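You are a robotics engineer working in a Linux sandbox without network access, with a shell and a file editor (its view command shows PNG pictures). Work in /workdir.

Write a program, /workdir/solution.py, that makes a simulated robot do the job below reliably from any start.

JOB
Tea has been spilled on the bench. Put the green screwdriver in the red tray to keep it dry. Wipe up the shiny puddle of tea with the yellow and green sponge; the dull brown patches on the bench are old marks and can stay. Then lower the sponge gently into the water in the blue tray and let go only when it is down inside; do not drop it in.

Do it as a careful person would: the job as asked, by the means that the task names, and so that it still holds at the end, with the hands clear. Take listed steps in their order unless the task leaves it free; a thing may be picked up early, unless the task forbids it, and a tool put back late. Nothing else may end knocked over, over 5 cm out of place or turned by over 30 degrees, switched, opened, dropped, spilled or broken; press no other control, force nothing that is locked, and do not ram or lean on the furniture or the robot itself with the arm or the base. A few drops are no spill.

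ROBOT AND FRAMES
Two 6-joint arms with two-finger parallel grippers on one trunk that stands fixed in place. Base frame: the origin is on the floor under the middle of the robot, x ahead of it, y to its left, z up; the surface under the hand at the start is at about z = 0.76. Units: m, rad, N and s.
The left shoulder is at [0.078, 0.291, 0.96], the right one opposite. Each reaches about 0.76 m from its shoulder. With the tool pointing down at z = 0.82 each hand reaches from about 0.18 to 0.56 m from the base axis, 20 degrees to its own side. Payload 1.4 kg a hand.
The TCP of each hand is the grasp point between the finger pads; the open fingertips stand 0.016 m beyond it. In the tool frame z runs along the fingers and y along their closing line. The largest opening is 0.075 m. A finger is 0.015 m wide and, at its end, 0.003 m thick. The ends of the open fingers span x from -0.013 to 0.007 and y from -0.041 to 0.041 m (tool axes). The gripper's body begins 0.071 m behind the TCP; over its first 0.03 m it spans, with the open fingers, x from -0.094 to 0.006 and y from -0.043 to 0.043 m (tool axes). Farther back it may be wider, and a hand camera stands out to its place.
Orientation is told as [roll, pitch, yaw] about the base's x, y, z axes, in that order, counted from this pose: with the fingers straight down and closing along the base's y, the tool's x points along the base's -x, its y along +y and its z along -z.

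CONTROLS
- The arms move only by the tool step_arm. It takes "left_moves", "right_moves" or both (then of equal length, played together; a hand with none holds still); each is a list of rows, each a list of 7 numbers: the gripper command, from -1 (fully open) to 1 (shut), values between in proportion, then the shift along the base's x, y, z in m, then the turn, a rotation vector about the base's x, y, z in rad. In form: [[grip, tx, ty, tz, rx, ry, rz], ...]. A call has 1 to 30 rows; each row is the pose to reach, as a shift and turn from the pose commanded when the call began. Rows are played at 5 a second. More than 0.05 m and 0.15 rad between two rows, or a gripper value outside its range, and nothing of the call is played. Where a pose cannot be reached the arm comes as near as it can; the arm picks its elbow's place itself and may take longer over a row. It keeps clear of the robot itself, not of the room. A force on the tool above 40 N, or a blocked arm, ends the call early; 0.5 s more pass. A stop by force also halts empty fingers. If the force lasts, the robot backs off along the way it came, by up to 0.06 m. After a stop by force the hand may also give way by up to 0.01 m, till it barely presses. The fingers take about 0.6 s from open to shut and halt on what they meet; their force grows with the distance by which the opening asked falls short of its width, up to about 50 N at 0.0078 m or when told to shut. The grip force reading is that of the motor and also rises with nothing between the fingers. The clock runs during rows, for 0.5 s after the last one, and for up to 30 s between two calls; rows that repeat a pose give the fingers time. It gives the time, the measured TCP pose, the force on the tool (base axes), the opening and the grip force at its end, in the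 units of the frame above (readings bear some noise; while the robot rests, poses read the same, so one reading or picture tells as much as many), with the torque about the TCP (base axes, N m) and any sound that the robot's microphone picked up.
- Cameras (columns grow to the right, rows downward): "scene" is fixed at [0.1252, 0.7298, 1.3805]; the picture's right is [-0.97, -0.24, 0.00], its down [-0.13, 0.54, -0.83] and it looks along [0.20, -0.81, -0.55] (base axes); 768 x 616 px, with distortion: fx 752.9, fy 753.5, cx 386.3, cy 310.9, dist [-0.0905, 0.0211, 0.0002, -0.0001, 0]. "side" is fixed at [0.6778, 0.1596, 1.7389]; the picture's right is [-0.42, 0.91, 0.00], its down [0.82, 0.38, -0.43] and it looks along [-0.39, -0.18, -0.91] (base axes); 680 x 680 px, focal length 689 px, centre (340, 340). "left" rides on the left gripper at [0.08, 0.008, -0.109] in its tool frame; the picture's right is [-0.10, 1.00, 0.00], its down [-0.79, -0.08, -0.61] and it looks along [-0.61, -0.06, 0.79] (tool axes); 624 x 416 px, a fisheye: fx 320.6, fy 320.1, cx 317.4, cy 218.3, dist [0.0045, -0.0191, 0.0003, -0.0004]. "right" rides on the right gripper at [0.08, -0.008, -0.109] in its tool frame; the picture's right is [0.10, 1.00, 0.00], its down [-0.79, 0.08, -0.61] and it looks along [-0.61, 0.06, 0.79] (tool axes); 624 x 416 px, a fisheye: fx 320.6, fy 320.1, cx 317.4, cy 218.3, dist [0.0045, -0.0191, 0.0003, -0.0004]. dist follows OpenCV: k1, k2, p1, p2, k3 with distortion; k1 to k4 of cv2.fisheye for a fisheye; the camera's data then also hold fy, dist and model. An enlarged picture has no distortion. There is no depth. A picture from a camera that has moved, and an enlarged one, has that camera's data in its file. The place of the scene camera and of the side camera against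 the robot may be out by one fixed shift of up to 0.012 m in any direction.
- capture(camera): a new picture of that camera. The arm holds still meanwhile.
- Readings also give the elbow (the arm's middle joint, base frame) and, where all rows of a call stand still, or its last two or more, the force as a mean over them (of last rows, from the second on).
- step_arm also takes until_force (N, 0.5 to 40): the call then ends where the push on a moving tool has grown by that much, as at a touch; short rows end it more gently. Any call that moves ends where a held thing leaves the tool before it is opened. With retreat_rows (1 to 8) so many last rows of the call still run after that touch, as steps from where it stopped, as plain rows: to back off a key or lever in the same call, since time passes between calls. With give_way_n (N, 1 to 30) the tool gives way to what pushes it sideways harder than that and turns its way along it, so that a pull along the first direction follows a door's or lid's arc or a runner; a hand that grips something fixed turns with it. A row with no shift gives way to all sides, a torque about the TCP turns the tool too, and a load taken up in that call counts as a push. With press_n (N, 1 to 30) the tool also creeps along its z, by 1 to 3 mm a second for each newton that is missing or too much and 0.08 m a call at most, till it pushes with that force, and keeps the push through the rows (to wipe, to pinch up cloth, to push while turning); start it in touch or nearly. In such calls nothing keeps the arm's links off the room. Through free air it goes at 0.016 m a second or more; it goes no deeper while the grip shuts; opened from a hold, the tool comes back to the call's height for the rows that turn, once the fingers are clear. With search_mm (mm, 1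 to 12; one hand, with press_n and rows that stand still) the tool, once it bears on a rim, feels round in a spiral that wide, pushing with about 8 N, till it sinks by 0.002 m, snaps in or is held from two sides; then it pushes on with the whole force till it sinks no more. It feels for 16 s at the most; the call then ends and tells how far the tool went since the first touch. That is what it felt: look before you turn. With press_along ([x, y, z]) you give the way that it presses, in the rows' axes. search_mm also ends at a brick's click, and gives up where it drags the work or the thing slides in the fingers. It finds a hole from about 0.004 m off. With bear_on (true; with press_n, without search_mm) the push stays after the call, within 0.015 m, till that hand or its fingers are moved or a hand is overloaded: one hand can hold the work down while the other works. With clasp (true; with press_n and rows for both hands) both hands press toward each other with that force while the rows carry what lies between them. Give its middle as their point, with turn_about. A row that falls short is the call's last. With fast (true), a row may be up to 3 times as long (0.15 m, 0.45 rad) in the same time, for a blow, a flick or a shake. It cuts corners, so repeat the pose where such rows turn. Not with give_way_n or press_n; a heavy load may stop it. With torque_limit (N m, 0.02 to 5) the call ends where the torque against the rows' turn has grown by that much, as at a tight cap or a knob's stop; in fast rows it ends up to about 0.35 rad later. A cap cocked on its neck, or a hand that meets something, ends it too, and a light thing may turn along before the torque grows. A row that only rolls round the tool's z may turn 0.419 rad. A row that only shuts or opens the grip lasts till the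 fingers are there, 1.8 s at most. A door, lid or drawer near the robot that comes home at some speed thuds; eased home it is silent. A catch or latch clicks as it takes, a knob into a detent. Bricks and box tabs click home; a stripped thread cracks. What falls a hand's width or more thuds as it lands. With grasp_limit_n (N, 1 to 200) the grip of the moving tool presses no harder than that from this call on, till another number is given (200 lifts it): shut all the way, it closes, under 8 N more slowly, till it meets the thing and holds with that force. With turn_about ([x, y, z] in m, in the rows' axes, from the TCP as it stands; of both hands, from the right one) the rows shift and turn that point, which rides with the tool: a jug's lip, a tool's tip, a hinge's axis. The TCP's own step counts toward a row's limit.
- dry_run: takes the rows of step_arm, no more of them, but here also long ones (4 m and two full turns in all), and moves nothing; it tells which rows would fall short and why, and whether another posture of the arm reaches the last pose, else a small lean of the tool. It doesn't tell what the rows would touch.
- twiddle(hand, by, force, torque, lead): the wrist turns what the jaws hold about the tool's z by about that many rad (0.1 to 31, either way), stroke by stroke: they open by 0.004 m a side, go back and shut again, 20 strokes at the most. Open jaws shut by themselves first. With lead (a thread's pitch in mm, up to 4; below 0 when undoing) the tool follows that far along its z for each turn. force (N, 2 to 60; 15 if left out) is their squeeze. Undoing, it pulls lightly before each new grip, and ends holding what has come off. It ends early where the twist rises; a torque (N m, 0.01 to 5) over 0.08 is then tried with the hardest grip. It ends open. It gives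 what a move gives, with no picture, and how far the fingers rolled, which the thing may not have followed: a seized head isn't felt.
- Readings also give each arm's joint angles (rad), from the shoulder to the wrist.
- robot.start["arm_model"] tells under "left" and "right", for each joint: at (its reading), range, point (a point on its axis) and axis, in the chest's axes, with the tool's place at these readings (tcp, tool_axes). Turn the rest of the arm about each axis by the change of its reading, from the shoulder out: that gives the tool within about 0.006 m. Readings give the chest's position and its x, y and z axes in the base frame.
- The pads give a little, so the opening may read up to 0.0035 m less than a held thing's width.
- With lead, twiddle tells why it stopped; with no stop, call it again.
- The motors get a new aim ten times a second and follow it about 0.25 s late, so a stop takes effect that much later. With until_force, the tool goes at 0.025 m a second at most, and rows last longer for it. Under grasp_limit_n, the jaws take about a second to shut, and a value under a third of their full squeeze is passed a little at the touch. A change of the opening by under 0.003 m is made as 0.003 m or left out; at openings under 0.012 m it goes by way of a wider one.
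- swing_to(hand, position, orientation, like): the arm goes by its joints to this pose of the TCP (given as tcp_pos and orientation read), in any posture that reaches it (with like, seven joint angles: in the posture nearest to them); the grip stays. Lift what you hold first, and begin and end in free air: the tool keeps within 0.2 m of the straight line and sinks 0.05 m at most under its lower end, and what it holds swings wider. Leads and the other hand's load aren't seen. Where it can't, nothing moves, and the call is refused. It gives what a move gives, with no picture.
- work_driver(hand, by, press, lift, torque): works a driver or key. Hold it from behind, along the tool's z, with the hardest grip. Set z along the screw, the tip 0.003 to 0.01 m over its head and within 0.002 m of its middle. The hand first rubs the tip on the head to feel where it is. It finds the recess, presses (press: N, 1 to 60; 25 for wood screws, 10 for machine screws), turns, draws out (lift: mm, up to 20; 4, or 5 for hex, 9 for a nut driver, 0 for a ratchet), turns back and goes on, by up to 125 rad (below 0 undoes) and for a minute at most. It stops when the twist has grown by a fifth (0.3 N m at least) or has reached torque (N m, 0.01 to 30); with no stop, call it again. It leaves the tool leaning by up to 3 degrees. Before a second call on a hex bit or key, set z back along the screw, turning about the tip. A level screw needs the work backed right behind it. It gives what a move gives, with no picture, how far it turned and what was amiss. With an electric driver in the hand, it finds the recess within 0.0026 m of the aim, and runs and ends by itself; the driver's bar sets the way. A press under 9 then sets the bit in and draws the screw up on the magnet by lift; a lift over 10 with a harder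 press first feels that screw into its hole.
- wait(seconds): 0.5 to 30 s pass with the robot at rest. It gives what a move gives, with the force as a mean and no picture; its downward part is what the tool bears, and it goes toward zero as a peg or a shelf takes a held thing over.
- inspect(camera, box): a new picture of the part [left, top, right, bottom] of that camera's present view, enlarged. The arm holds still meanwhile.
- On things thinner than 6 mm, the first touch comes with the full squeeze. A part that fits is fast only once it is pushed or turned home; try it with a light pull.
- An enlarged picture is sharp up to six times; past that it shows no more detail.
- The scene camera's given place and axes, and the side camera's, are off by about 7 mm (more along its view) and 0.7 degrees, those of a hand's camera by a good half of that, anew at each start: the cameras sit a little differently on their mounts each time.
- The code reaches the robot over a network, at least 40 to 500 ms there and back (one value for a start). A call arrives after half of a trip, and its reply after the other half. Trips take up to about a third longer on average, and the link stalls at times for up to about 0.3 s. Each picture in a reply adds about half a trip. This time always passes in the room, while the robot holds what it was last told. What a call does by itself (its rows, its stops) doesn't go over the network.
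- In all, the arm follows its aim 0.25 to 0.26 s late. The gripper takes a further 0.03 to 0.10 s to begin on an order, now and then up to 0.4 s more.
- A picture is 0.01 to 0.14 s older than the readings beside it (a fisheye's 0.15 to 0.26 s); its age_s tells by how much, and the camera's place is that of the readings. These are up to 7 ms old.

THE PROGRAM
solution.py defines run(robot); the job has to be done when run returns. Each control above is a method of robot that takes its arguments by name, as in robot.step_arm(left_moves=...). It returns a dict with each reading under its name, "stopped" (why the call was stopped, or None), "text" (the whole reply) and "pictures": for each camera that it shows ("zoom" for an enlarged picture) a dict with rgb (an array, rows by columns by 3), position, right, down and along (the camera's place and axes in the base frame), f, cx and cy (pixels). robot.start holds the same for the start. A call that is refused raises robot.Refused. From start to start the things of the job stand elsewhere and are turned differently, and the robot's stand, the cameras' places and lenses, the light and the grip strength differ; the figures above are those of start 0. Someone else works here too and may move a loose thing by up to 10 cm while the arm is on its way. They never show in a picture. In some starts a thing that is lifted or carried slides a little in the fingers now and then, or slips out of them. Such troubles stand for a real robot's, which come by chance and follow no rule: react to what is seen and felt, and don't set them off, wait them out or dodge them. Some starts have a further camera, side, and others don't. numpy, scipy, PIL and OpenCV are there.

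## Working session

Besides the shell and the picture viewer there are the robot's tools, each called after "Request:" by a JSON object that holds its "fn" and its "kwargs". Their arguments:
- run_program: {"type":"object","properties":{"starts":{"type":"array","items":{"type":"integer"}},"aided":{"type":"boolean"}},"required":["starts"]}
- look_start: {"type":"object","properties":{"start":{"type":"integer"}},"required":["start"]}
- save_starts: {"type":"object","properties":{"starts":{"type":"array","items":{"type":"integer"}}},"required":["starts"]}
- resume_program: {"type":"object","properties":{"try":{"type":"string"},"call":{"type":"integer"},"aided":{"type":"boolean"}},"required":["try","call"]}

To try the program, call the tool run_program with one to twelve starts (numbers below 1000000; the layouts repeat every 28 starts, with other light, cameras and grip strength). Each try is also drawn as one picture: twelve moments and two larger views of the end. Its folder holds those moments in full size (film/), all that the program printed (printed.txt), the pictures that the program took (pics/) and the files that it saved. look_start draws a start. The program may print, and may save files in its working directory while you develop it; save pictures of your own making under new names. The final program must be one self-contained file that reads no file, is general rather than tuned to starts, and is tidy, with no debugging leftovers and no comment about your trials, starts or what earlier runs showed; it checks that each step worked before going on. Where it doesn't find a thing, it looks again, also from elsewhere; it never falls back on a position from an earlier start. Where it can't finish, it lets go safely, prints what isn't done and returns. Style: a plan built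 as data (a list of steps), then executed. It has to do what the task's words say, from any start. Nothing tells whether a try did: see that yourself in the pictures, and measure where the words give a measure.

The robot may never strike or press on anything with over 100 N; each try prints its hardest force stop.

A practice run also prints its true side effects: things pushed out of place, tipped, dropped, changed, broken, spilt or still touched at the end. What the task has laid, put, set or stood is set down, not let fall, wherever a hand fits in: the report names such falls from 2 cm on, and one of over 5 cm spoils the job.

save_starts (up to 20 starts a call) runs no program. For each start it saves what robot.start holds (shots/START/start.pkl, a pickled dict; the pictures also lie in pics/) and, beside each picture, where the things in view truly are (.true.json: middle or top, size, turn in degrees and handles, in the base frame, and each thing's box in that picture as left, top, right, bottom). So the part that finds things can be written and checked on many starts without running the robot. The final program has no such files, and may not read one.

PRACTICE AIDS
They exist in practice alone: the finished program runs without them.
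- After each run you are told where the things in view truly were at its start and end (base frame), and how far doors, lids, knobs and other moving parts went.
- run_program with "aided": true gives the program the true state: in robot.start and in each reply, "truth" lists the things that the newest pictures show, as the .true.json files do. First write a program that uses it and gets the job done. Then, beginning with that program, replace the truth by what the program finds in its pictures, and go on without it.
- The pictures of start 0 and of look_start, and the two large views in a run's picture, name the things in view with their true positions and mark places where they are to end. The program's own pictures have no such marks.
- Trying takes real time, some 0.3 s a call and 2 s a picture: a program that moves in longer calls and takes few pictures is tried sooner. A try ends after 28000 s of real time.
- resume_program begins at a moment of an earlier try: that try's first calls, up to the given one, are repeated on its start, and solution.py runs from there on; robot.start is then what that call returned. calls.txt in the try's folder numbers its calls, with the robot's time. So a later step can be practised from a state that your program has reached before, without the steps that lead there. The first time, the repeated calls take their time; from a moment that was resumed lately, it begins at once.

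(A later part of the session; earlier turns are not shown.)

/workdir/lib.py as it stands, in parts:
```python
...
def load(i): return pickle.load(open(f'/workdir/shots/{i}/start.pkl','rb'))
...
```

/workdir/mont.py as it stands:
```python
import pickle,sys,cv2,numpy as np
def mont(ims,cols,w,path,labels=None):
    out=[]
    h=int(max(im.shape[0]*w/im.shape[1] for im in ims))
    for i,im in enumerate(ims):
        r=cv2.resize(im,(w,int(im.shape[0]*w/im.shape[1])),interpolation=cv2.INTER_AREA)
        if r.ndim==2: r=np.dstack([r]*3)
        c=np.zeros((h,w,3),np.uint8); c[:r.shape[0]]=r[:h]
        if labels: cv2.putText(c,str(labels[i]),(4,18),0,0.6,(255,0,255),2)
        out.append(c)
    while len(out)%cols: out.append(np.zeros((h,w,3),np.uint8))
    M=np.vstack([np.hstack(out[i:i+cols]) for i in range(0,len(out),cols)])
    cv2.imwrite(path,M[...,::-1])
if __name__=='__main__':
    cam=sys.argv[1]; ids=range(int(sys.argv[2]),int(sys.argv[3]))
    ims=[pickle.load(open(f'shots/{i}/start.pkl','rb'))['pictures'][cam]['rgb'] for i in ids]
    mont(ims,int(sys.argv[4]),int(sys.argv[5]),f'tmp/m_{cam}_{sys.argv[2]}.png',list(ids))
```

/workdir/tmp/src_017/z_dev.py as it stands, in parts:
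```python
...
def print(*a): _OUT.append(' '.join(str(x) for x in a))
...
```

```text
truly, at the end (base frame, m): terminal screwdriver middle [0.673, -0.006, 0.772], turned 0.0 degrees; tray reject top [0.64, -0.01, 0.763], turned 0.0 degrees; sponge middle [0.621, 0.192, 0.78]; TO TEST tray middle [0.627, 0.186, 0.78], turned 160.0 degrees; wire offcut middle [0.41, -0.356, 0.761], turned -90.0 degrees; wire offcut middle [0.417, -0.312, 0.761], turned -90.0 degrees; wire offcut middle [0.429, -0.291, 0.761], turned -90.0 degrees; wire offcut middle [0.44, -0.277, 0.761], turned -90.0 degrees; lead plug middle [0.451, -0.337, 0.764], turned to -0.1 degrees (shut 0.0, open 75.0); wired led driver middle [0.334, -0.499, 0.77], turned 15.0 degrees; wire offcut middle [0.452, -0.276, 0.761], turned -90.0 degrees; wired led driver middle [0.369, -0.488, 0.77], turned 16.0 degrees; lead plug middle [0.465, -0.301, 0.764], turned to -0.1 degrees (shut 0.0, open 75.0); wired led driver middle [0.405, -0.477, 0.77], turned 16.0 degrees; terminal release button middle [0.332, -0.523, 0.779], slid to -0.0 (shut 0.0, open 0.002); terminal release button middle [0.368, -0.513, 0.779], slid to -0.0 (shut 0.0, open 0.002)
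truly, parts that move: lead plug turns from 0 (shut) to 75 (open) degrees: 0 at the start, 0 to 0 on the way, 0 at the end; lead cable turns from 0 (shut) to 75 (open) degrees: -0 at the start, -0.1 to -0 on the way, -0 at the end; lead plug turns from 0 (shut) to 75 (open) degrees: -0.1 at the start, -0.1 to -0.1 on the way, -0.1 at the end; lead plug turns from 0 (shut) to 75 (open) degrees: -0.1 at the start, -0.1 to -0.1 on the way, -0.1 at the end; terminal release button slides from 0 (shut) to 2 (open) mm: -0 at the start, -0 to -0 on the way, -0 at the end; lead cable turns from 0 (shut) to 75 (open) degrees: -0 at the start, -0 to -0 on the way, -0 at the end; lead cable turns from 0 (shut) to 75 (open) degrees: -0.1 at the start, -0.1 to -0.1 on the way, -0.1 at the end; crimping pliers handle turns from 0 (shut) to 32 (open) degrees: 0 at the start, 0 to 0 on the way, 0 at the end
 t [165.1]

start 43: the program ran to its end; ended at 176 s after 121 calls; force stops 0; side effects: none; picture: runs/021_start43/film.png
truly, at the start (base frame, m): terminal screwdriver middle [0.254, -0.217, 0.768], turned -151.0 degrees; tray reject top [0.558, -0.001, 0.763], turned 3.0 degrees; sponge middle [0.342, 0.237, 0.776]; TO TEST tray middle [0.543, 0.224, 0.78], turned -91.0 degrees; lead plug middle [0.328, -0.131, 0.764], turned to 0.0 degrees (shut 0.0, open 75.0); lead cable middle [0.341, -0.182, 0.763], turned to -0.0 degrees (shut 0.0, open 75.0); output lead middle [0.358, -0.217, 0.763], turned -141.0 degrees; rubber band middle [0.371, -0.229, 0.761], turned -90.0 degrees; wire offcut middle [0.341, -0.276, 0.761], turned -90.0 degrees; wire offcut middle [0.352, -0.276, 0.761], turned -90.0 degrees; crimping pliers middle [0.467, -0.17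, 0.766], turned 12.0 degrees; wire offcut middle [0.329, -0.291, 0.761], turned -90.0 degrees; crimping pliers handle middle [0.471, -0.198, 0.766], turned to 0.0 degrees (shut 0.0, open 32.0); wire offcut middle [0.317, -0.312, 0.761], turned -90.0 degrees; lead plug middle [0.365, -0.3, 0.764], turned to -0.1 degrees (shut 0.0, open 75.0); lead plug middle [0.351, -0.337, 0.764], turned to -0.1 degrees (shut 0.0, open 75.0)
truly, at the end (base frame, m): terminal screwdriver middle [0.592, 0.0, 0.772], turned -43.0 degrees; tray reject top [0.561, 0.0, 0.763], turned 3.0 degrees; sponge middle [0.549, 0.215, 0.78]; TO TEST tray middle [0.543, 0.224, 0.78], turned -91.0 degrees; wire offcut middle [0.317, -0.312, 0.761], turned -90.0 degrees; wire offcut middle [0.31, -0.355, 0.761], turned -90.0 degrees; lead plug middle [0.351, -0.337, 0.764], turned to -0.1 degrees (shut 0.0, open 75.0); wire offcut middle [0.329, -0.291, 0.761], turned -90.0 degrees; wire offcut middle [0.341, -0.276, 0.761], turned -90.0 degrees; lead plug middle [0.365, -0.3, 0.764], turned to -0.1 degrees (shut 0.0, open 75.0); wire offcut middle [0.352, -0.276, 0.761], turned -90.0 degrees; lead cable middle [0.378, -0.352, 0.763], turned to -0.1 degrees (shut 0.0, open 75.0); lead cable middle [0.373, -0.385, 0.763], turned to -0.1 degrees (shut 0.0, open 75.0); output lead middle [0.399, -0.347, 0.762], turned -10.0 degrees; output lead middle [0.391, -0.389, 0.762], turned -153.0 degrees; lead plug middle [0.375, -0.42, 0.764], turned to -0.0 degrees (shut 0.0, open 75.0)
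truly, parts that move: lead plug turns from 0 (shut) to 75 (open) degrees: 0 at the start, 0 to 0 on the way, 0 at the end; lead cable turns from 0 (shut) to 75 (open) degrees: -0 at the start, -0 to -0 on the way, -0 at the end; crimping pliers handle turns from 0 (shut) to 32 (open) degrees: 0 at the start, 0 to 0 on the way, 0 at the end; lead plug turns from 0 (shut) to 75 (open) degrees: -0.1 at the start, -0.1 to -0.1 on the way, -0.1 at the end; lead plug turns from 0 (shut) to 75 (open) degrees: -0.1 at the start, -0.1 to -0.1 on the way, -0.1 at the end; lead cable turns from 0 (shut) to 75 (open) degrees: -0.1 at the start, -0.1 to -0.1 on the way, -0.1 at the end; lead cable turns from 0 (shut) to 75 (open) degrees: -0.1 at the start, -0.1 to -0.1 on the way, -0.1 at the end; lead plug turns from 0 (shut) to 75 (open) degrees: -0 at the start, -0 to -0 on the way, -0 at the end
Setback: the screwdriver has moved t [175.1]

start 45: the program ran to its end; ended at 173 s after 101 calls; force stops 0; side effects: none; picture: runs/021_start45/film.png
truly, at the start (base frame, m): terminal screwdriver middle [0.246, -0.169, 0.768], turned -112.0 degrees; tray reject top [0.54, -0.01, 0.763], turned 0.0 degrees; sponge middle [0.279, 0.169, 0.776]; TO TEST tray middle [0.482, 0.211, 0.78], turned -76.0 degrees; lead plug middle [0.328, -0.131, 0.764], turned to 0.0 degrees (shut 0.0, open 75.0); lead cable middle [0.341, -0.182, 0.763], turned to -0.0 degrees (shut 0.0, open 75.0); output lead middle [0.358, -0.217, 0.763], turned -141.0 degrees; rubber band middle [0.371, -0.229, 0.761], turned -90.0 degrees; crimping pliers middle [0.467, -0.17, 0.766], turned 12.0 degrees; wire offcut middle [0.34, -0.277, 0.761], turned -90.0 degrees; wire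 offcut middle [0.352, -0.276, 0.761], turned -90.0 degrees; crimping pliers handle middle [0.471, -0.198, 0.766], turned to 0.0 degrees (shut 0.0, open 32.0); wire offcut middle [0.329, -0.291, 0.761], turned -90.0 degrees; REJECT tray middle [0.54, -0.01, 0.78], turned 0.0 degrees; wire offcut middle [0.317, -0.312, 0.761], turned -90.0 degrees; lead plug middle [0.365, -0.301, 0.764], turned to -0.1 degrees (shut 0.0, open 75.0)
truly, at the end (base frame, m): terminal screwdriver middle [0.559, -0.037, 0.772], turned -14.0 degrees; tray reject top [0.548, -0.01, 0.763], turned 0.0 degrees; sponge middle [0.482, 0.233, 0.78]; TO TEST tray middle [0.482, 0.211, 0.78], turned -76.0 degrees; wire offcut middle [0.31, -0.356, 0.761], turned -90.0 degrees; wire offcut middle [0.317, -0.312, 0.761], turned -90.0 degrees; lead plug middle [0.351, -0.337, 0.764], turned to -0.1 degrees (shut 0.0, open 75.0); wire offcut middle [0.329, -0.291, 0.761], turned -90.0 degrees; lead plug middle [0.365, -0.301, 0.764], turned to -0.1 degrees (shut 0.0, open 75.0); wire offcut middle [0.34, -0.277, 0.761], turned -90.0 degrees; wire offcut middle [0.352, -0.276, 0.761], turned -90.0 degrees; lead cable middle [0.378, -0.352, 0.763], turned to -0.1 degrees (shut 0.0, open 75.0); lead cable middle [0.373, -0.385, 0.763], turned to -0.1 degrees (shut 0.0, open 75.0); output lead middle [0.399, -0.347, 0.762], turned -10.0 degrees; output lead middle [0.391, -0.389, 0.762], turned -153.0 degrees; lead plug middle [0.375, -0.42, 0.764], turned to -0.0 degrees (shut 0.0, open 75.0)
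truly, parts that move: lead plug turns from 0 (shut) to 75 (open) degrees: 0 at the start, 0 to 0 on the way, 0 at the end; lead cable turns from 0 (shut) to 75 (open) degrees: -0 at the start, -0.1 to -0 on the way, -0 at the end; crimping pliers handle turns from 0 (shut) to 32 (open) degrees: 0 at the start, 0 to 0 on the way, 0 at the end; lead plug turns from 0 (shut) to 75 (open) degrees: -0.1 at the start, -0.1 to -0.1 on the way, -0.1 at the end; lead plug turns from 0 (shut) to 75 (open) degrees: -0.1 at the start, -0.1 to -0.1 on the way, -0.1 at the end; lead cable turns from 0 (shut) to 75 (open) degrees: -0.1 at the start, -0.1 to -0.1 on the way, -0.1 at the end; lead cable turns from 0 (shut) to 75 (open) degrees: -0.1 at the start, -0.1 to -0.1 on the way, -0.1 at the end; lead plug turns from 0 (shut) to 75 (open) degrees: -0 at the start, -0 to -0 on the way, -0 at the end
 t [171.2]

start 48: the program ran to its end; ended at 149 s after 103 calls; force stops 0; side effects: none; picture: runs/021_start48/film.png
truly, at the start (base frame, m): terminal screwdriver middle [0.29, -0.332, 0.768], turned 61.0 degrees; tray reject top [0.625, -0.079, 0.763], turned 2.0 degrees; sponge middle [0.361, 0.166, 0.776]; TO TEST tray middle [0.639, 0.164, 0.78], turned -95.0 degrees; lead plug middle [0.378, -0.181, 0.764], turned to 0.0 degrees (shut 0.0, open 75.0); lead cable middle [0.391, -0.232, 0.763], turned to -0.0 degrees (shut 0.0, open 75.0); output lead middle [0.408, -0.267, 0.763], turned -141.0 degrees; rubber band middle [0.421, -0.279, 0.761], turned -90.0 degrees; wire offcut middle [0.39, -0.327, 0.761], turned -90.0 degrees; wire offcut middle [0.402, -0.326, 0.761], turned -90.0 degrees; wire offcut middle [0.379, -0.341, 0.761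], turned -90.0 degrees; crimping pliers middle [0.517, -0.22, 0.766], turned 12.0 degrees; wire offcut middle [0.367, -0.362, 0.761], turned -90.0 degrees; lead plug middle [0.415, -0.351, 0.764], turned to -0.1 degrees (shut 0.0, open 75.0); crimping pliers handle middle [0.521, -0.248, 0.766], turned to 0.0 degrees (shut 0.0, open 32.0); lead plug middle [0.401, -0.387, 0.764], turned to -0.1 degrees (shut 0.0, open 75.0)
truly, at the end (base frame, m): terminal screwdriver middle [0.649, -0.09, 0.772], turned 2.0 degrees; tray reject top [0.626, -0.081, 0.763], turned 2.0 degrees; sponge middle [0.653, 0.184, 0.78]; TO TEST tray middle [0.639, 0.164, 0.78], turned -95.0 degrees; wire offcut middle [0.367, -0.362, 0.761], turned -90.0 degrees; wire offcut middle [0.379, -0.341, 0.761], turned -90.0 degrees; wire offcut middle [0.39, -0.327, 0.761], turned -90.0 degrees; wire offcut middle [0.402, -0.326, 0.761], turned -90.0 degrees; wire offcut middle [0.36, -0.406, 0.761], turned -90.0 degrees; lead plug middle [0.415, -0.351, 0.764], turned to -0.1 degrees (shut 0.0, open 75.0); lead plug middle [0.401, -0.387, 0.764], turned to -0.1 degrees (shut 0.0, open 75.0); output lead middle [0.408, -0.267, 0.763], turned -141.0 degrees; lead cable middle [0.391, -0.232, 0.763], turned to -0.0 degrees (shut 0.0, open 75.0); rubber band middle [0.421, -0.279, 0.761], turned -90.0 degrees; lead cable middle [0.428, -0.402, 0.763], turned to -0.1 degrees (shut 0.0, open 75.0); lead plug middle [0.378, -0.181, 0.764], turned to 0.0 degrees (shut 0.0, open 75.0)
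truly, parts that move: lead plug turns from 0 (shut) to 75 (open) degrees: 0 at the start, 0 to 0 on the way, 0 at the end; lead cable turns from 0 (shut) to 75 (open) degrees: -0 at the start, -0 to -0 on the way, -0 at the end; lead plug turns from 0 (shut) to 75 (open) degrees: -0.1 at the start, -0.1 to -0.1 on the way, -0.1 at the end; crimping pliers handle turns from 0 (shut) to 32 (open) degrees: 0 at the start, 0 to 0 on the way, 0 at the end; lead plug turns from 0 (shut) to 75 (open) degrees: -0.1 at the start, -0.1 to -0.1 on the way, -0.1 at the end; lead cable turns from 0 (shut) to 75 (open) degrees: -0 at the start, -0 to -0 on the way, -0 at the end; lead cable turns from 0 (shut) to 75 (open) degrees: -0.1 at the start, -0.1 to -0.1 on the way, -0.1 at the end; lead plug turns from 0 (shut) to 75 (open) degrees: -0.1 at the start, -0.1 to 0 on the way, 0 at the end
 t [148.4]

start 50: the program ran to its end; ended at 162 s after 103 calls; force stops 0; side effects: none; picture: runs/021_start50/film.png
truly, at the start (base frame, m): terminal screwdriver middle [0.317, -0.302, 0.768], turned 152.0 degrees; tray reject top [0.575, 0.015, 0.763], turned -4.0 degrees; sponge middle [0.368, 0.201, 0.776]; TO TEST tray middle [0.603, 0.21, 0.78], turned -12.0 degrees; lead plug middle [0.378, -0.131, 0.764], turned to 0.0 degrees (shut 0.0, open 75.0); lead cable middle [0.391, -0.182, 0.763], turned to -0.0 degrees (shut 0.0, open 75.0); output lead middle [0.408, -0.217, 0.763], turned -141.0 degrees; rubber band middle [0.421, -0.229, 0.761], turned -90.0 degrees; wire offcut middle [0.391, -0.276, 0.761], turned -90.0 degrees; wire offcut middle [0.402, -0.276, 0.761], turned -90.0 degrees; wire offcut middle [0.379, -0.291, 0.761], turned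 -90.0 degrees; wire offcut middle [0.367, -0.312, 0.761], turned -90.0 degrees; lead plug middle [0.415, -0.3, 0.764], turned to -0.1 degrees (shut 0.0, open 75.0); crimping pliers middle [0.517, -0.17, 0.766], turned 12.0 degrees; crimping pliers handle middle [0.521, -0.198, 0.766], turned to 0.0 degrees (shut 0.0, open 32.0); lead plug middle [0.401, -0.337, 0.764], turned to -0.1 degrees (shut 0.0, open 75.0)
truly, at the end (base frame, m): terminal screwdriver middle [0.573, 0.044, 0.772], turned 143.0 degrees; tray reject top [0.58, 0.016, 0.763], turned -4.0 degrees; sponge middle [0.601, 0.21, 0.78]; TO TEST tray middle [0.603, 0.21, 0.78], turned -12.0 degrees; wire offcut middle [0.36, -0.355, 0.761], turned -90.0 degrees; wire offcut middle [0.367, -0.312, 0.761], turned -90.0 degrees; wire offcut middle [0.379, -0.291, 0.761], turned -90.0 degrees; lead plug middle [0.401, -0.337, 0.764], turned to -0.1 degrees (shut 0.0, open 75.0); wire offcut middle [0.391, -0.276, 0.761], turned -90.0 degrees; wire offcut middle [0.402, -0.276, 0.761], turned -90.0 degrees; lead plug middle [0.415, -0.3, 0.764], turned to -0.1 degrees (shut 0.0, open 75.0); lead cable middle [0.428, -0.352, 0.763], turned to -0.1 degrees (shut 0.0, open 75.0); lead cable middle [0.423, -0.385, 0.763], turned to -0.1 degrees (shut 0.0, open 75.0); wired led driver middle [0.386, -0.456, 0.77], turned 16.0 degrees; wired led driver middle [0.355, -0.477, 0.77], turned 16.0 degrees; wired led driver middle [0.319, -0.488, 0.77], turned 16.0 degrees
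truly, parts that move: lead plug turns from 0 (shut) to 75 (open) degrees: 0 at the start, 0 to 0 on the way, 0 at the end; lead cable turns from 0 (shut) to 75 (open) degrees: -0 at the start, -0 to -0 on the way, -0 at the end; lead plug turns from 0 (shut) to 75 (open) degrees: -0.1 at the start, -0.1 to -0.1 on the way, -0.1 at the end; crimping pliers handle turns from 0 (shut) to 32 (open) degrees: 0 at the start, 0 to 0 on the way, 0 at the end; lead plug turns from 0 (shut) to 75 (open) degrees: -0.1 at the start, -0.1 to -0.1 on the way, -0.1 at the end; lead cable turns from 0 (shut) to 75 (open) degrees: -0.1 at the start, -0.1 to -0.1 on the way, -0.1 at the end; lead cable turns from 0 (shut) to 75 (open) degrees: -0.1 at the start, -0.1 to -0.1 on the way, -0.1 at the end; lead cable turns from 0 (shut) to 75 (open) degrees: -0 at the start, -0 to -0 on the way, -0 at the end
 t [161.3]

start 52: the program ran to its end; ended at 188 s after 102 calls; force stops 0; side effects: none; picture: runs/021_start52/film.png
truly, at the start (base frame, m): terminal screwdriver middle [0.291, -0.253, 0.768], turned 88.0 degrees; tray reject top [0.571, -0.021, 0.763], turned 0.0 degrees; sponge middle [0.374, 0.184, 0.776]; TO TEST tray middle [0.573, 0.198, 0.78], turned -157.0 degrees; lead plug middle [0.378, -0.131, 0.764], turned to 0.0 degrees (shut 0.0, open 75.0); lead cable middle [0.391, -0.182, 0.763], turned to -0.0 degrees (shut 0.0, open 75.0); output lead middle [0.408, -0.217, 0.763], turned -141.0 degrees; rubber band middle [0.421, -0.229, 0.761], turned -90.0 degrees; wire offcut middle [0.39, -0.277, 0.761], turned -90.0 degrees; wire offcut middle [0.379, -0.291, 0.761], turned -90.0 degrees; wire offcut middle [0.402, -0.276, 0.761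], turned -90.0 degrees; wire offcut middle [0.367, -0.312, 0.761], turned -90.0 degrees; lead plug middle [0.415, -0.301, 0.764], turned to -0.1 degrees (shut 0.0, open 75.0); crimping pliers middle [0.517, -0.17, 0.766], turned 12.0 degrees; lead plug middle [0.401, -0.337, 0.764], turned to -0.1 degrees (shut 0.0, open 75.0); wire offcut middle [0.36, -0.356, 0.761], turned -90.0 degrees
truly, at the end (base frame, m): terminal screwdriver middle [0.594, -0.004, 0.772], turned -13.0 degrees; tray reject top [0.576, -0.019, 0.763], turned 0.0 degrees; sponge middle [0.559, 0.19, 0.78]; TO TEST tray middle [0.573, 0.198, 0.78], turned -157.0 degrees; wire offcut middle [0.36, -0.356, 0.761], turned -90.0 degrees; wire offcut middle [0.367, -0.312, 0.761], turned -90.0 degrees; wire offcut middle [0.379, -0.291, 0.761], turned -90.0 degrees; lead plug middle [0.401, -0.337, 0.764], turned to -0.1 degrees (shut 0.0, open 75.0); wire offcut middle [0.39, -0.277, 0.761], turned -90.0 degrees; wire offcut middle [0.402, -0.276, 0.761], turned -90.0 degrees; lead plug middle [0.415, -0.301, 0.764], turned to -0.1 degrees (shut 0.0, open 75.0); lead cable middle [0.428, -0.352, 0.763], turned to -0.1 degrees (shut 0.0, open 75.0); lead cable middle [0.423, -0.385, 0.763], turned to -0.1 degrees (shut 0.0, open 75.0); wired led driver middle [0.386, -0.456, 0.77], turned 16.0 degrees; wired led driver middle [0.355, -0.477, 0.77], turned 16.0 degrees; wired led driver middle [0.319, -0.488, 0.77], turned 16.0 degrees
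truly, parts that move: lead plug turns from 0 (shut) to 75 (open) degrees: 0 at the start, 0 to 0 on the way, 0 at the end; lead cable turns from 0 (shut) to 75 (open) degrees: -0 at the start, -0 to -0 on the way, -0 at the end; lead plug turns from 0 (shut) to 75 (open) degrees: -0.1 at the start, -0.1 to -0.1 on the way, -0.1 at the end; lead plug turns from 0 (shut) to 75 (open) degrees: -0.1 at the start, -0.1 to -0.1 on the way, -0.1 at the end; lead cable turns from 0 (shut) to 75 (open) degrees: -0.1 at the start, -0.1 to -0.1 on the way, -0.1 at the end; lead cable turns from 0 (shut) to 75 (open) degrees: -0.1 at the start, -0.1 to -0.1 on the way, -0.1 at the end; lead cable turns from 0 (shut) to 75 (open) degrees: -0 at the start, -0 to -0 on the way, -0 at the end; crimping pliers handle turns from 0 (shut) to 32 (open) degrees: 0 at the start, 0 to 0 on the way, 0 at the end
 t [186.6]

start 54: the program ran to its end; ended at 149 s after 100 calls; force stops 0; side effects: none; picture: runs/021_start54/film.png
truly, at the start (base frame, m): terminal screwdriver middle [0.295, -0.276, 0.768], turned -53.0 degrees; tray reject top [0.59, -0.06, 0.763], turned 0.0 degrees; sponge middle [0.386, 0.195, 0.776]; TO TEST tray middle [0.622, 0.157, 0.78], turned 7.0 degrees; lead plug middle [0.378, -0.181, 0.764], turned to 0.0 degrees (shut 0.0, open 75.0); lead cable middle [0.391, -0.232, 0.763], turned to -0.0 degrees (shut 0.0, open 75.0); output lead middle [0.408, -0.267, 0.763], turned -141.0 degrees; rubber band middle [0.421, -0.279, 0.761], turned -90.0 degrees; wire offcut middle [0.39, -0.327, 0.761], turned -90.0 degrees; wire offcut middle [0.402, -0.326, 0.761], turned -90.0 degrees; wire offcut middle [0.379, -0.341, 0.761],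 turned -90.0 degrees; crimping pliers middle [0.517, -0.22, 0.766], turned 12.0 degrees; wire offcut middle [0.367, -0.362, 0.761], turned -90.0 degrees; crimping pliers handle middle [0.521, -0.248, 0.766], turned to 0.0 degrees (shut 0.0, open 32.0); lead plug middle [0.415, -0.351, 0.764], turned to -0.1 degrees (shut 0.0, open 75.0); REJECT tray middle [0.59, -0.06, 0.78], turned 0.0 degrees
truly, at the end (base frame, m): terminal screwdriver middle [0.609, -0.043, 0.772], turned -13.0 degrees; tray reject top [0.593, -0.059, 0.763], turned 0.0 degrees; sponge middle [0.614, 0.153, 0.78]; TO TEST tray middle [0.622, 0.157, 0.78], turned 7.0 degrees; wire offcut middle [0.367, -0.362, 0.761], turned -90.0 degrees; wire offcut middle [0.379, -0.341, 0.761], turned -90.0 degrees; wire offcut middle [0.39, -0.327, 0.761], turned -90.0 degrees; wire offcut middle [0.36, -0.406, 0.761], turned -90.0 degrees; wire offcut middle [0.402, -0.326, 0.761], turned -90.0 degrees; lead plug middle [0.401, -0.387, 0.764], turned to -0.1 degrees (shut 0.0, open 75.0); lead plug middle [0.415, -0.351, 0.764], turned to -0.1 degrees (shut 0.0, open 75.0); rubber band middle [0.425, -0.282, 0.761], turned -91.0 degrees; lead cable middle [0.428, -0.402, 0.763], turned to -0.1 degrees (shut 0.0, open 75.0); lead cable middle [0.423, -0.435, 0.763], turned to -0.1 degrees (shut 0.0, open 75.0); output lead middle [0.43, -0.229, 0.762], turned -162.0 degrees; output lead middle [0.449, -0.397, 0.762], turned -10.0 degrees
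truly, parts that move: lead plug turns from 0 (shut) to 75 (open) degrees: 0 at the start, 0 to 0 on the way, 0 at the end; lead cable turns from 0 (shut) to 75 (open) degrees: -0 at the start, -0.1 to -0 on the way, -0 at the end; crimping pliers handle turns from 0 (shut) to 32 (open) degrees: 0 at the start, 0 to 0 on the way, 0 at the end; lead plug turns from 0 (shut) to 75 (open) degrees: -0.1 at the start, -0.1 to -0.1 on the way, -0.1 at the end; lead plug turns from 0 (shut) to 75 (open) degrees: -0.1 at the start, -0.1 to -0.1 on the way, -0.1 at the end; lead cable turns from 0 (shut) to 75 (open) degrees: -0 at the start, -0 to -0 on the way, -0 at the end; lead cable turns from 0 (shut) to 75 (open) degrees: -0.1 at the start, -0.1 to -0.1 on the way, -0.1 at the end; flat nose pliers handle turns from 0 (shut) to 32 (open) degrees: -0 at the start, -0 to -0 on the way, -0 at the end
 t [148.3]

start 55: the program ran to its end; ended at 159 s after 102 calls; force stops 0; side effects: none; picture: runs/021_start55/film.png
truly, at the start (base frame, m): terminal screwdriver middle [0.315, -0.182, 0.768], turned -56.0 degrees; tray reject top [0.59, -0.01, 0.763], turned 0.0 degrees; sponge middle [0.337, 0.14, 0.776]; TO TEST tray middle [0.539, 0.195, 0.78], turned 15.0 degrees; lead plug middle [0.378, -0.131, 0.764], turned to 0.0 degrees (shut 0.0, open 75.0); lead cable middle [0.391, -0.182, 0.763], turned to -0.0 degrees (shut 0.0, open 75.0); output lead middle [0.408, -0.217, 0.763], turned -141.0 degrees; rubber band middle [0.421, -0.229, 0.761], turned -90.0 degrees; wire offcut middle [0.391, -0.276, 0.761], turned -90.0 degrees; wire offcut middle [0.402, -0.276, 0.761], turned -90.0 degrees; wire offcut middle [0.379, -0.291,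 0.761], turned -90.0 degrees; wire offcut middle [0.367, -0.312, 0.761], turned -90.0 degrees; lead plug middle [0.415, -0.3, 0.764], turned to -0.1 degrees (shut 0.0, open 75.0); crimping pliers middle [0.517, -0.17, 0.766], turned 12.0 degrees; crimping pliers handle middle [0.521, -0.198, 0.766], turned to 0.0 degrees (shut 0.0, open 32.0); lead plug middle [0.401, -0.337, 0.764], turned to -0.1 degrees (shut 0.0, open 75.0)
truly, at the end (base frame, m): terminal screwdriver middle [0.608, 0.001, 0.772], turned -15.0 degrees; tray reject top [0.594, -0.01, 0.763], turned 0.0 degrees; sponge middle [0.535, 0.192, 0.78]; TO TEST tray middle [0.539, 0.195, 0.78], turned 15.0 degrees; wire offcut middle [0.36, -0.355, 0.761], turned -90.0 degrees; wire offcut middle [0.367, -0.312, 0.761], turned -90.0 degrees; wire offcut middle [0.379, -0.291, 0.761], turned -90.0 degrees; lead plug middle [0.401, -0.337, 0.764], turned to -0.1 degrees (shut 0.0, open 75.0); wire offcut middle [0.391, -0.276, 0.761], turned -90.0 degrees; lead plug middle [0.415, -0.3, 0.764], turned to -0.1 degrees (shut 0.0, open 75.0); wire offcut middle [0.402, -0.276, 0.761], turned -90.0 degrees; lead cable middle [0.428, -0.352, 0.763], turned to -0.1 degrees (shut 0.0, open 75.0); lead cable middle [0.423, -0.385, 0.763], turned to -0.1 degrees (shut 0.0, open 75.0); wired led driver middle [0.386, -0.456, 0.77], turned 16.0 degrees; wired led driver middle [0.355, -0.477, 0.77], turned 16.0 degrees; wired led driver middle [0.319, -0.488, 0.77], turned 16.0 degrees
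truly, parts that move: lead plug turns from 0 (shut) to 75 (open) degrees: 0 at the start, 0 to 0 on the way, 0 at the end; lead cable turns from 0 (shut) to 75 (open) degrees: -0 at the start, -0 to -0 on the way, -0 at the end; lead plug turns from 0 (shut) to 75 (open) degrees: -0.1 at the start, -0.1 to -0.1 on the way, -0.1 at the end; crimping pliers handle turns from 0 (shut) to 32 (open) degrees: 0 at the start, 0 to 0 on the way, 0 at the end; lead plug turns from 0 (shut) to 75 (open) degrees: -0.1 at the start, -0.1 to -0.1 on the way, -0.1 at the end; lead cable turns from 0 (shut) to 75 (open) degrees: -0.1 at the start, -0.1 to -0.1 on the way, -0.1 at the end; lead cable turns from 0 (shut) to 75 (open) degrees: -0.1 at the start, -0.1 to -0.1 on the way, -0.1 at the end; flat nose pliers handle turns from 0 (shut) to 32 (open) degrees: -0 at the start, -0 to -0 on the way, -0 at the end
 t [158.2]

start 59: the program ran to its end; ended at 175 s after 99 calls; force stops 0; side effects: none; picture: runs/021_start59/film.png
truly, at the start (base frame, m): terminal screwdriver middle [0.318, -0.197, 0.768], turned -116.0 degrees; tray reject top [0.59, -0.01, 0.763], turned 0.0 degrees; sponge middle [0.404, 0.222, 0.776]; TO TEST tray middle [0.622, 0.203, 0.78], turned 130.0 degrees; lead plug middle [0.378, -0.131, 0.764], turned to 0.0 degrees (shut 0.0, open 75.0); lead cable middle [0.391, -0.182, 0.763], turned to -0.0 degrees (shut 0.0, open 75.0); output lead middle [0.408, -0.217, 0.763], turned -141.0 degrees; rubber band middle [0.421, -0.229, 0.761], turned -90.0 degrees; wire offcut middle [0.39, -0.277, 0.761], turned -90.0 degrees; wire offcut middle [0.379, -0.291, 0.761], turned -90.0 degrees; wire offcut middle [0.402, -0.276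, 0.761], turned -90.0 degrees; wire offcut middle [0.367, -0.312, 0.761], turned -90.0 degrees; lead plug middle [0.415, -0.301, 0.764], turned to -0.1 degrees (shut 0.0, open 75.0); crimping pliers middle [0.517, -0.17, 0.766], turned 12.0 degrees; lead plug middle [0.401, -0.337, 0.764], turned to -0.1 degrees (shut 0.0, open 75.0); wire offcut middle [0.36, -0.356, 0.761], turned -90.0 degrees
truly, at the end (base frame, m): terminal screwdriver middle [0.579, -0.001, 0.772], turned 148.0 degrees; tray reject top [0.591, -0.011, 0.763], turned 0.0 degrees; sponge middle [0.618, 0.214, 0.78]; TO TEST tray middle [0.622, 0.203, 0.78], turned 130.0 degrees; wire offcut middle [0.36, -0.356, 0.761], turned -90.0 degrees; wire offcut middle [0.367, -0.312, 0.761], turned -90.0 degrees; wire offcut middle [0.379, -0.291, 0.761], turned -90.0 degrees; lead plug middle [0.401, -0.337, 0.764], turned to -0.1 degrees (shut 0.0, open 75.0); wire offcut middle [0.39, -0.277, 0.761], turned -90.0 degrees; wire offcut middle [0.402, -0.276, 0.761], turned -90.0 degrees; lead plug middle [0.415, -0.301, 0.764], turned to -0.1 degrees (shut 0.0, open 75.0); lead cable middle [0.428, -0.352, 0.763], turned to -0.1 degrees (shut 0.0, open 75.0); lead cable middle [0.423, -0.385, 0.763], turned to -0.1 degrees (shut 0.0, open 75.0); wired led driver middle [0.386, -0.456, 0.77], turned 16.0 degrees; wired led driver middle [0.355, -0.477, 0.77], turned 16.0 degrees; wired led driver middle [0.319, -0.488, 0.77], turned 16.0 degrees
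truly, parts that move: lead plug turns from 0 (shut) to 75 (open) degrees: 0 at the start, 0 to 0 on the way, 0 at the end; lead cable turns from 0 (shut) to 75 (open) degrees: -0 at the start, -0 to -0 on the way, -0 at the end; lead plug turns from 0 (shut) to 75 (open) degrees: -0.1 at the start, -0.1 to -0.1 on the way, -0.1 at the end; lead plug turns from 0 (shut) to 75 (open) degrees: -0.1 at the start, -0.1 to -0.1 on the way, -0.1 at the end; lead cable turns from 0 (shut) to 75 (open) degrees: -0.1 at the start, -0.1 to -0.1 on the way, -0.1 at the end; lead cable turns from 0 (shut) to 75 (open) degrees: -0.1 at the start, -0.1 to -0.1 on the way, -0.1 at the end; lead cable turns from 0 (shut) to 75 (open) degrees: -0 at the start, -0 to -0 on the way, -0 at the end; crimping pliers handle turns from 0 (shut) to 32 (open) degrees: 0 at the start, 0 to 0 on the way, 0 at the end
 t [173.3]
```

```bash
cd /workdir && python3 events.py '021_*' | cut -c1-200; cat > tmp/t_lead.py <<'EOF'
import sys,pickle,glob,numpy as np
for r in sorted(sum((glob.glob('/workdir/runs/'+a) for a in sys.argv[1:]),[])):
    start,log=pickle.load(open(r+'/log.pkl','rb'))
    first={}; out=[]
    def items(tr): return [(t['name'],np.array(t.get('centre',t.get('top',[0,0,0])))) for t in tr or []]
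    base=items(start.get('truth')); n=0; last=None
    for e in log:
        if e[0]=='look': continue
        n+=1
        for name,c in items(e[2].get('truth')):
            if name in ('terminal screwdriver','sponge') or 'tray' in name: continue
            same=[b for nm,b in base if nm==name]
            if not same: continue
            d=min(np.linalg.norm(c-b) for b in same)
            if 0.004<d<0.06 and name in ('lead plug','lead cable','output lead','rubber band','crimping pliers') and c[1]>-0.29:
                if last is None or d>last+0.004: out.append(f"#{n} {name} {c} {d*1000:.0f}"); last=d
    print(r.split('/')[-1],out)
EOF
python3 tmp/t_lead.py '021_*' '020_*'; sed -n 1,200p runs/021_start54/dev.txt | cut -c1-190 | sed -n '5,28p;48,75p'
```

```text
021_start29 plug gap 17 #12 terminal [ 6. 70.  0.] | 
021_start30 plug gap 9000 | 
021_start37 plug gap 57 #12 terminal [ 25. -90.   0.] | 
021_start41 plug gap 50 | 
021_start43 plug gap 48 #10 terminal [ 14. -25.   0.] | 
021_start45 plug gap 50 | 
021_start48 plug gap 55 | 
021_start50 plug gap 52 | 
021_start52 plug gap 47 | 
021_start54 plug gap 4 | 
021_start55 plug gap 51 | 
021_start59 plug gap 44 | 
020_start0 []
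020_start11 []
020_start14 []
020_start19 []
020_start2 []
020_start23 []
020_start3 []
020_start9 ['#66 crimping pliers [ 0.572 -0.172  0.766] 5']
021_start29 ['#86 lead plug [ 0.363 -0.187  0.764] 16']
021_start30 []
021_start37 []
021_start41 []
021_start43 []
021_start45 []
021_start48 []
021_start50 []
021_start52 []
021_start54 ['#72 lead plug [ 0.381 -0.186  0.764] 6', '#74 lead plug [ 0.424 -0.157  0.764] 52']
021_start55 []
021_start59 []
  look #5 red:slr e-2,1,-0 | blu:sl e-1,3,0 | spo:sl e-3,3,0 | scr:sr e-5,2,-1 | lE [-1.4  0.6 -0.6] [-4.  4.  5.] | rE [-0.7  3.7 -1.8] [-7. -2.  2.]
Done: find the things and the puddle
   #8 t13.8 r x15  p[0.2619, -0.2262, 0.8652] F[0.3, -0.9, 1.3] w0.075 g0.0  
  look #10 red:sr e-3,2,-0 | blu:s e-2,3,0 | spo:s e-3,4,0 | scr:sr e-6,4,-1 | rE [-1.1  3.3 -2.3] [-3. -8. -4.]
   #11 t16.5 r x5  p[0.2666, -0.2278, 0.8063] F[-1.0, 0.7, 1.6] w0.075 g0.0  
  look #13 red:s e-3,2,-0 | blu:s e-2,3,0 | spo:s e-3,4,0 | scr:sr e-7,4,-1 | rE [-0.9  3.1 -2.1] [-3. -9. -6.]
   #14 t19.3 r x3  p[0.2653, -0.2288, 0.8043] F[-1.4, -0.5, 1.2] w0.036 g0.1  
   #15 t21.0 r x5 {'until_force': 18} p[0.2731, -0.2387, 0.7907] F[-1.0, 0.7, 2.5] w0.036 g0.1  
   #16 t23.0 r x7 {'press_n': 2, 'press_along': [0, 0, -1]} p[0.2727, -0.239, 0.7824] F[-1.1, -0.6, 2.2] w0.036 g0.0  
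   #17 t24.6 r x5 {'press_n': 2, 'press_along': [0, 0, -1]} p[0.2729, -0.2386, 0.781] F[-2.0, -0.6, 6.5] w0.0358 g0.0  
   #18 t27.6 r x8 {'grasp_limit_n': 35} p[0.2738, -0.238, 0.7812] F[0.2, -0.6, 6.8] w0.0169 g32.0  
   #19 t29.7 r x8  p[0.2668, -0.2398, 0.8598] F[1.0, -1.6, -2.9] w0.0169 g32.5  
  look #21 red:sr e-3,2,-0 | blu:s e-2,3,0 | spo:s e-3,4,0 | rE [-0.9  3.4 -2.1] [-3. -7. -5.] | held est [ 0.282 -0.271  0.848] tilt [-1. -1.] true [0.289, -0.277, 0.845] [0.836, 0.854] 1
   #22 t34.8 r x17  p[0.5618, -0.0388, 0.8745] F[-4.4, -2.3, 0.3] w0.0168 g31.5  
  look #24 red:sr e-3,2,-0 | blu:sr e-2,3,0 | spo:s e-3,4,0 | rE [-1.9  4.5 -2.3] [ -3.  -7. -10.] | held est [ 0.588 -0.051  0.859] tilt [-0. 24.] true [0.599, -0.053, 0.853] [0.842, 0.865]
   #25 t37.4 r x5  p[0.5632, -0.0388, 0.8445] F[0.1, 0.2, 2.1] w0.0169 g32.0  
  look #27 red:sr e-3,2,-0 | blu:sr e-2,3,0 | spo:s e-3,4,0 | rE [-1.9  4.5 -2.2] [ -4.  -6. -10.] | held est [ 0.589 -0.05   0.829] tilt [ 0. 24.] true [0.6, -0.052, 0.824] [0.812, 0.835] 2
   #28 t43.3 r x22 {'press_n': 2, 'press_along': [0, 0, -1]} p[0.5667, -0.0367, 0.7951] F[-2.8, -0.7, 3.7] w0.0168 g32.4  
   #29 t45.0 r x6 {'press_n': 2, 'press_along': [0, 0, -1]} p[0.569, -0.0351, 0.7953] F[-1.1, -0.5, 4.8] w0.0168 g32.6  
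  look #31 red:sr e-3,2,-0 | blu:s e-2,3,0 | spo:s e-3,4,0 | rE [-1.8  4.4 -2.2] [-3. -6. -9.] | held est [ 0.596 -0.046  0.781] tilt [ 1. 25.] true [0.606, -0.049, 0.776] [0.765, 0.787] 25
   #32 t47.5 r x4  p[0.5709, -0.0317, 0.798] F[-1.6, -0.5, 4.5] w0.0297 g0.0  
   #33 t50.7 r x13  p[0.5484, -0.0471, 0.8892] F[-0.6, 1.0, -2.3] w0.0298 g0.0  
  look #35 red:sr e-3,2,-0 | blu:sr e-2,3,0 | spo:s e-3,3,0 | scr:sr e-4,1,-0 | rE [-1.6  4.7 -2. ] [ -4.  -6. -11.]
   #36 t55.1 r x12  p[0.301, -0.3261, 0.9917] F[5.7, -0.9, 2.4] w0.075 g0.1  
   #67 t94.1 l x9 {'press_n': 2, 'press_along': [0, 0, -1]} p[0.3801, -0.0649, 0.7814] F[-5.5, 6.3, 8.7] w0.0505 g5.5  
   #68 t96.4 l x9  p[0.3616, -0.0405, 0.8342] F[3.5, -2.3, -4.1] w0.0504 g4.6  
   #69 t98.0 l x5  p[0.3628, -0.0403, 0.874] F[-0.2, -0.1, -2.9] w0.0504 g4.3  
   #70 t99.8 l x6  p[0.3425, -0.1297, 0.8856] F[-2.2, 4.6, -0.9] w0.0504 g4.6  
   #71 t104.7 l x22 {'press_n': 2, 'press_along': [0, 0, -1]} p[0.343, -0.1329, 0.8208] F[0.8, -0.2, 1.6] w0.0504 g5.0  
   #72 t108.3 l x15 {'press_n': 2, 'press_along': [0, 0, -1]} p[0.3462, -0.1373, 0.7908] F[-0.7, 1.6, 3.8] w0.0505 g5.3  
   #73 t109.9 l x5 {'press_n': 2, 'press_along': [0, 0, -1]} p[0.3465, -0.1385, 0.7893] F[-1.5, 2.4, 4.7] w0.0505 g5.2  
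   #74 t112.9 l x12 {'press_n': 2, 'press_along': [0, 0, -1]} p[0.4, -0.0984, 0.7829] F[-0.8, -3.3, 4.1] w0.0505 g5.5  
   #75 t115.5 l x10 {'press_n': 2, 'press_along': [0, 0, -1]} p[0.4059, -0.0891, 0.7814] F[-4.0, 4.6, 8.3] w0.0505 g4.9  
   #76 t117.8 l x9  p[0.3867, -0.0643, 0.8308] F[0.4, 0.8, -2.5] w0.0504 g4.5  
   #77 t119.4 l x5  p[0.3882, -0.0646, 0.87] F[0.2, 0.1, -3.1] w0.0504 g4.6  
   #79 t121.9 l x9  p[0.2496, -0.1682, 0.8856] F[-1.8, 4.6, -0.6] w0.0504 g4.4  
  look #82 red:slr e-2,1,-0 | blu:s e-2,2,0 | scr:slr e-7,0,-1 | lE [ 1.9  0.7 -1.3] [-5. 13. -1.] | rE [-0.3  4.  -1.5] [-5. -3. -1.] | held est [ 0.257 -0.168  0.873] tilt [1. 0.] true [0.
Done: wipe up the tea with the sponge
   #83 t127.9 l x21  p[0.5876, 0.1385, 0.8812] F[-2.3, 1.1, -0.3] w0.0504 g5.2  
  look #85 red:sl e-2,1,-0 | blu:sl e-2,2,0 | scr:sl e-6,-0,-0 | lE [-0.1  1.3 -1.6] [-10.   4.   3.] | held est [0.595 0.144 0.872] tilt [-0. -2.] true [0.601, 0.142, 0.868] 0.885 
   #86 t130.6 l x6  p[0.5937, 0.1494, 0.8411] F[-1.1, -0.5, 1.5] w0.0504 g4.8  
  look #88 red:sl e-2,2,-0 | blu:sl e-2,2,0 | scr:sl e-6,-1,-0 | lE [-0.1  1.3 -1.4] [-9.  3.  3.] | held est [0.602 0.155 0.832] tilt [-0. -0.] true [0.608, 0.154, 0.828] 0.845 
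   #89 t136.5 l x22 {'press_n': 2, 'press_along': [0, 0, -1]} p[0.5978, 0.1488, 0.79] F[-0.5, -0.4, 4.6] w0.0505 g5.5  
   #90 t138.1 l x5 {'press_n': 2, 'press_along': [0, 0, -1]} p[0.5986, 0.1485, 0.7883] F[-1.0, 1.1, 3.5] w0.0505 g4.7  
  look #92 red:s e-2,2,-0 | blu:s e-2,3,0 | scr:s e-7,-0,-1 | lE [-0.1  1.2 -1.4] [-9.  3.  3.] | held est [0.607 0.154 0.78 ] tilt [ 1. -1.] true [0.612, 0.154, 0.78] 0.796 
   #93 t140.9 l x4  p[0.5995, 0.1478, 0.7905] F[1.7, -1.4, 0.6] w0.0745 g0.0  
   #94 t144.1 l x13  p[0.574, 0.1491, 0.8824] F[0.5, 0.6, -1.7] w0.0745 g0.0  
  look #96 red:sl e-2,2,-0 | blu:sl e-2,2,0 | spo:sl e-2,3,0 | scr:sl e-6,-0,-0 | lE [-0.   1.2 -1.2] [-11.   5.   2.]
   #97 t148.3 l x11  p[0.3052, 0.3393, 0.9787] F[1.7, -0.5, 0.6] w0.0745 g0.1  
  look #100 red:slr e-2,2,-0 | blu:sl e-2,3,0 | spo:s e-3,3,0 | scr:sr e-7,0,-1 | lE [-1.6  0.1 -0.5] [-9.  3.  9.] | rE [-0.3  3.9 -1.5] [-6. -2. -1.]
Done: lower the sponge into the water in the blue tray
Done: draw the hands clear and check the trays
```

View /workdir/runs/021_start54/film.png

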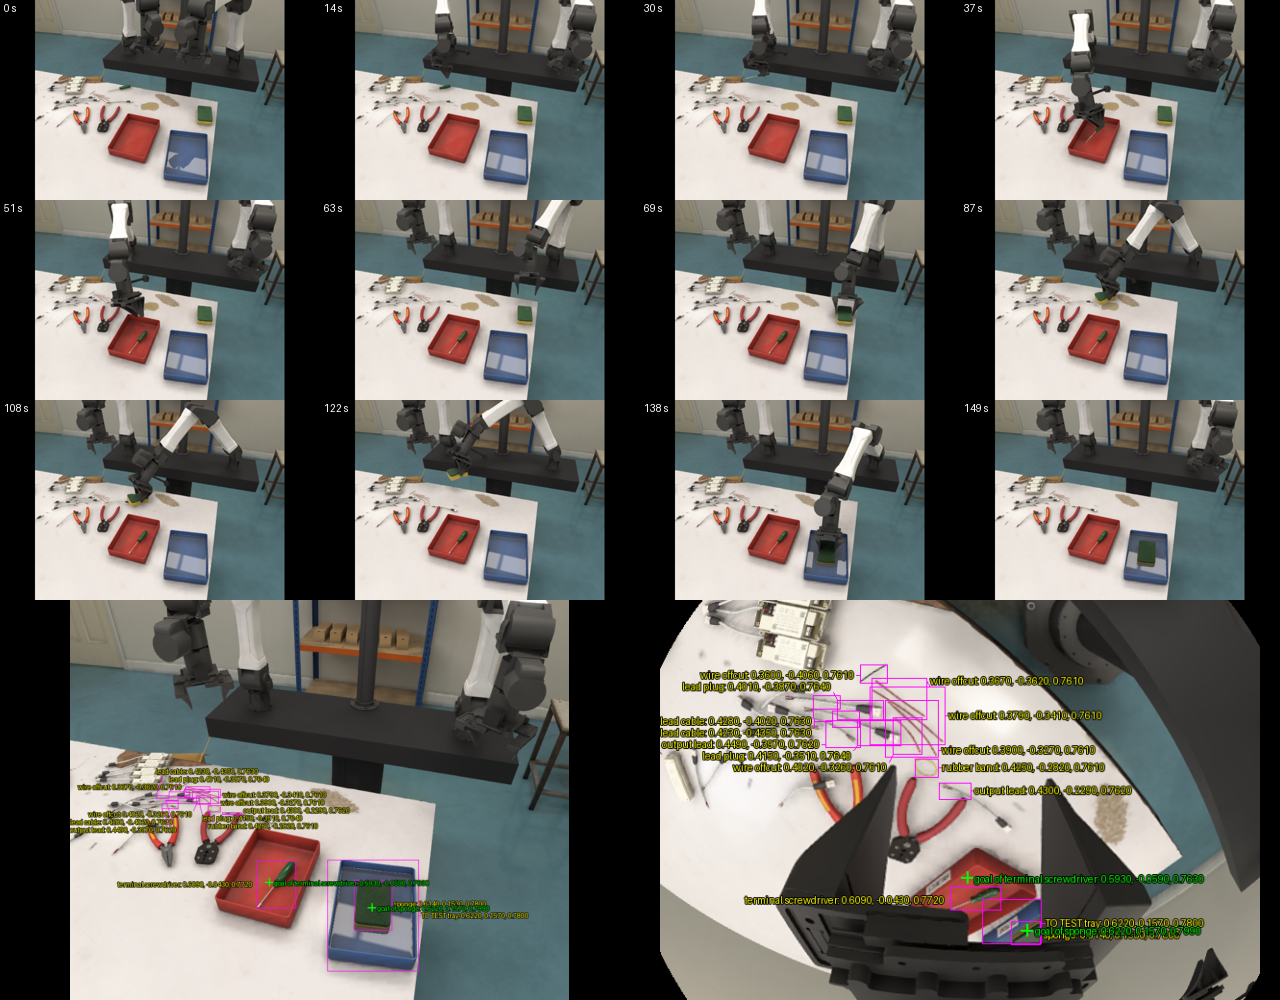

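```bash
cd /workdir && cat logv.py | head -60; cat events.py; ls tmp/*.py | tr '\n' ' '
```

```text
import pickle, cv2, numpy as np
import core as C
from mont import mont
def looks(run):
    start, LOG = pickle.load(open(run+'/log.pkl','rb'))
    pics = dict(start['pictures']); out=[]; n=0; last=start
    for e in LOG:
        if e[0]=='look':
            vs={}
            for c,pose in e[1].items():
                p=pics[c]
                if not isinstance(p,dict):
                    p=dict(p[0],rgb=cv2.imdecode(p[1],1))
                vs[c]=(p,pose)
            out.append(dict(n=n,pics=vs,arms=e[2],x=e[3],last=last))
        else:
            n+=1
            pics.update(e[3])
            if 'left_tcp_pos' in e[2]: last=e[2]
    return start,LOG,out
def view(l,c):
    p,pose=l['pics'][c]; v=C.View(c,p); v.pose=pose; v.rgb=np.asarray(p['rgb']); return v
def ortho(v,lo,hi,step=0.001,z=0.76):
    g=C.Grid(lo,hi,step)
    return np.clip(C.sample(v.rgb,v.pixels(g.at(z))),0,255).astype(np.uint8)
import pickle, numpy as np, sys, glob
def events(run):
    s,L=pickle.load(open(run+'/log.pkl','rb')); n=0; out=[]; last={t['name']:t for t in s.get('truth') or []}; held=set(); gap=9; plug=None
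    for t in s.get('truth') or []:
        if t['name']=='lead plug' and (plug is None or t['centre'][1]>plug[1]): plug=np.array(t['centre'])
    for e in L:
        if e[0]=='look': continue
        n+=1
        if e[0]=='step_arm' and 'grasp_limit_n' in e[1]: held.add('sponge' if e[1]['grasp_limit_n']<20 else 'terminal screwdriver')
        for t in e[2].get('truth') or []:
            k=t['name']
            if k=='sponge' and plug is not None and t['centre'][2]<0.79:
                c=np.array(t['corners'])[:,:2]; p=np.vstack([np.linspace(a,b,20) for a,b in zip(c,np.roll(c,1,0))])
                gap=min(gap,np.linalg.norm(p-plug[:2],axis=1).min())
            if k in('tray reject','TO TEST tray','sponge','terminal screwdriver') and k not in held:
                p=np.array(t.get('top') or t['centre']); q=last.get(k)
                if q is not None and np.linalg.norm(p-np.array(q.get('top') or q['centre']))>0.012: out.append(f"#{n} {k[:8]} {((p-np.array(q.get('top') or q['centre']))*1000).round()}")
                last[k]=t
    return out,gap
if __name__=='__main__':
    for r in sorted(sum((glob.glob('runs/'+a) for a in sys.argv[1:]),[])):
        o,g=events(r); txt=open(r+'/dev.txt').read().split('\n')
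        print(r[5:],f'plug gap {g*1000:.0f}',*o,'|',' '.join(l.replace(' ','').replace('.',',').replace('touch','t') for l in txt if l.startswith(('touch','lag'))))
tmp/a.py tmp/b.py tmp/ed_018.py tmp/ed_019.py tmp/ed_020.py tmp/ed_021.py tmp/edit1.py tmp/edit2.py tmp/edit3.py tmp/fitlib.py tmp/t1.py tmp/t2.py tmp/t3.py tmp/t4.py tmp/t5.py tmp/t6.py tmp/t7.py tmp/t_beam.py tmp/t_fk.py tmp/t_held.py tmp/t_held2.py tmp/t_lead.py tmp/t_mc.py tmp/t_nudge.py tmp/t_plan.py tmp/t_plan2.py tmp/t_plan3.py tmp/t_post.py tmp/t_shaft.py tmp/t_shaft2.py tmp/t_slide.py tmp/t_slide2.py tmp/t_start.py tmp/t_tea.py tmp/t_wipe.py tmp/unused.py 
```

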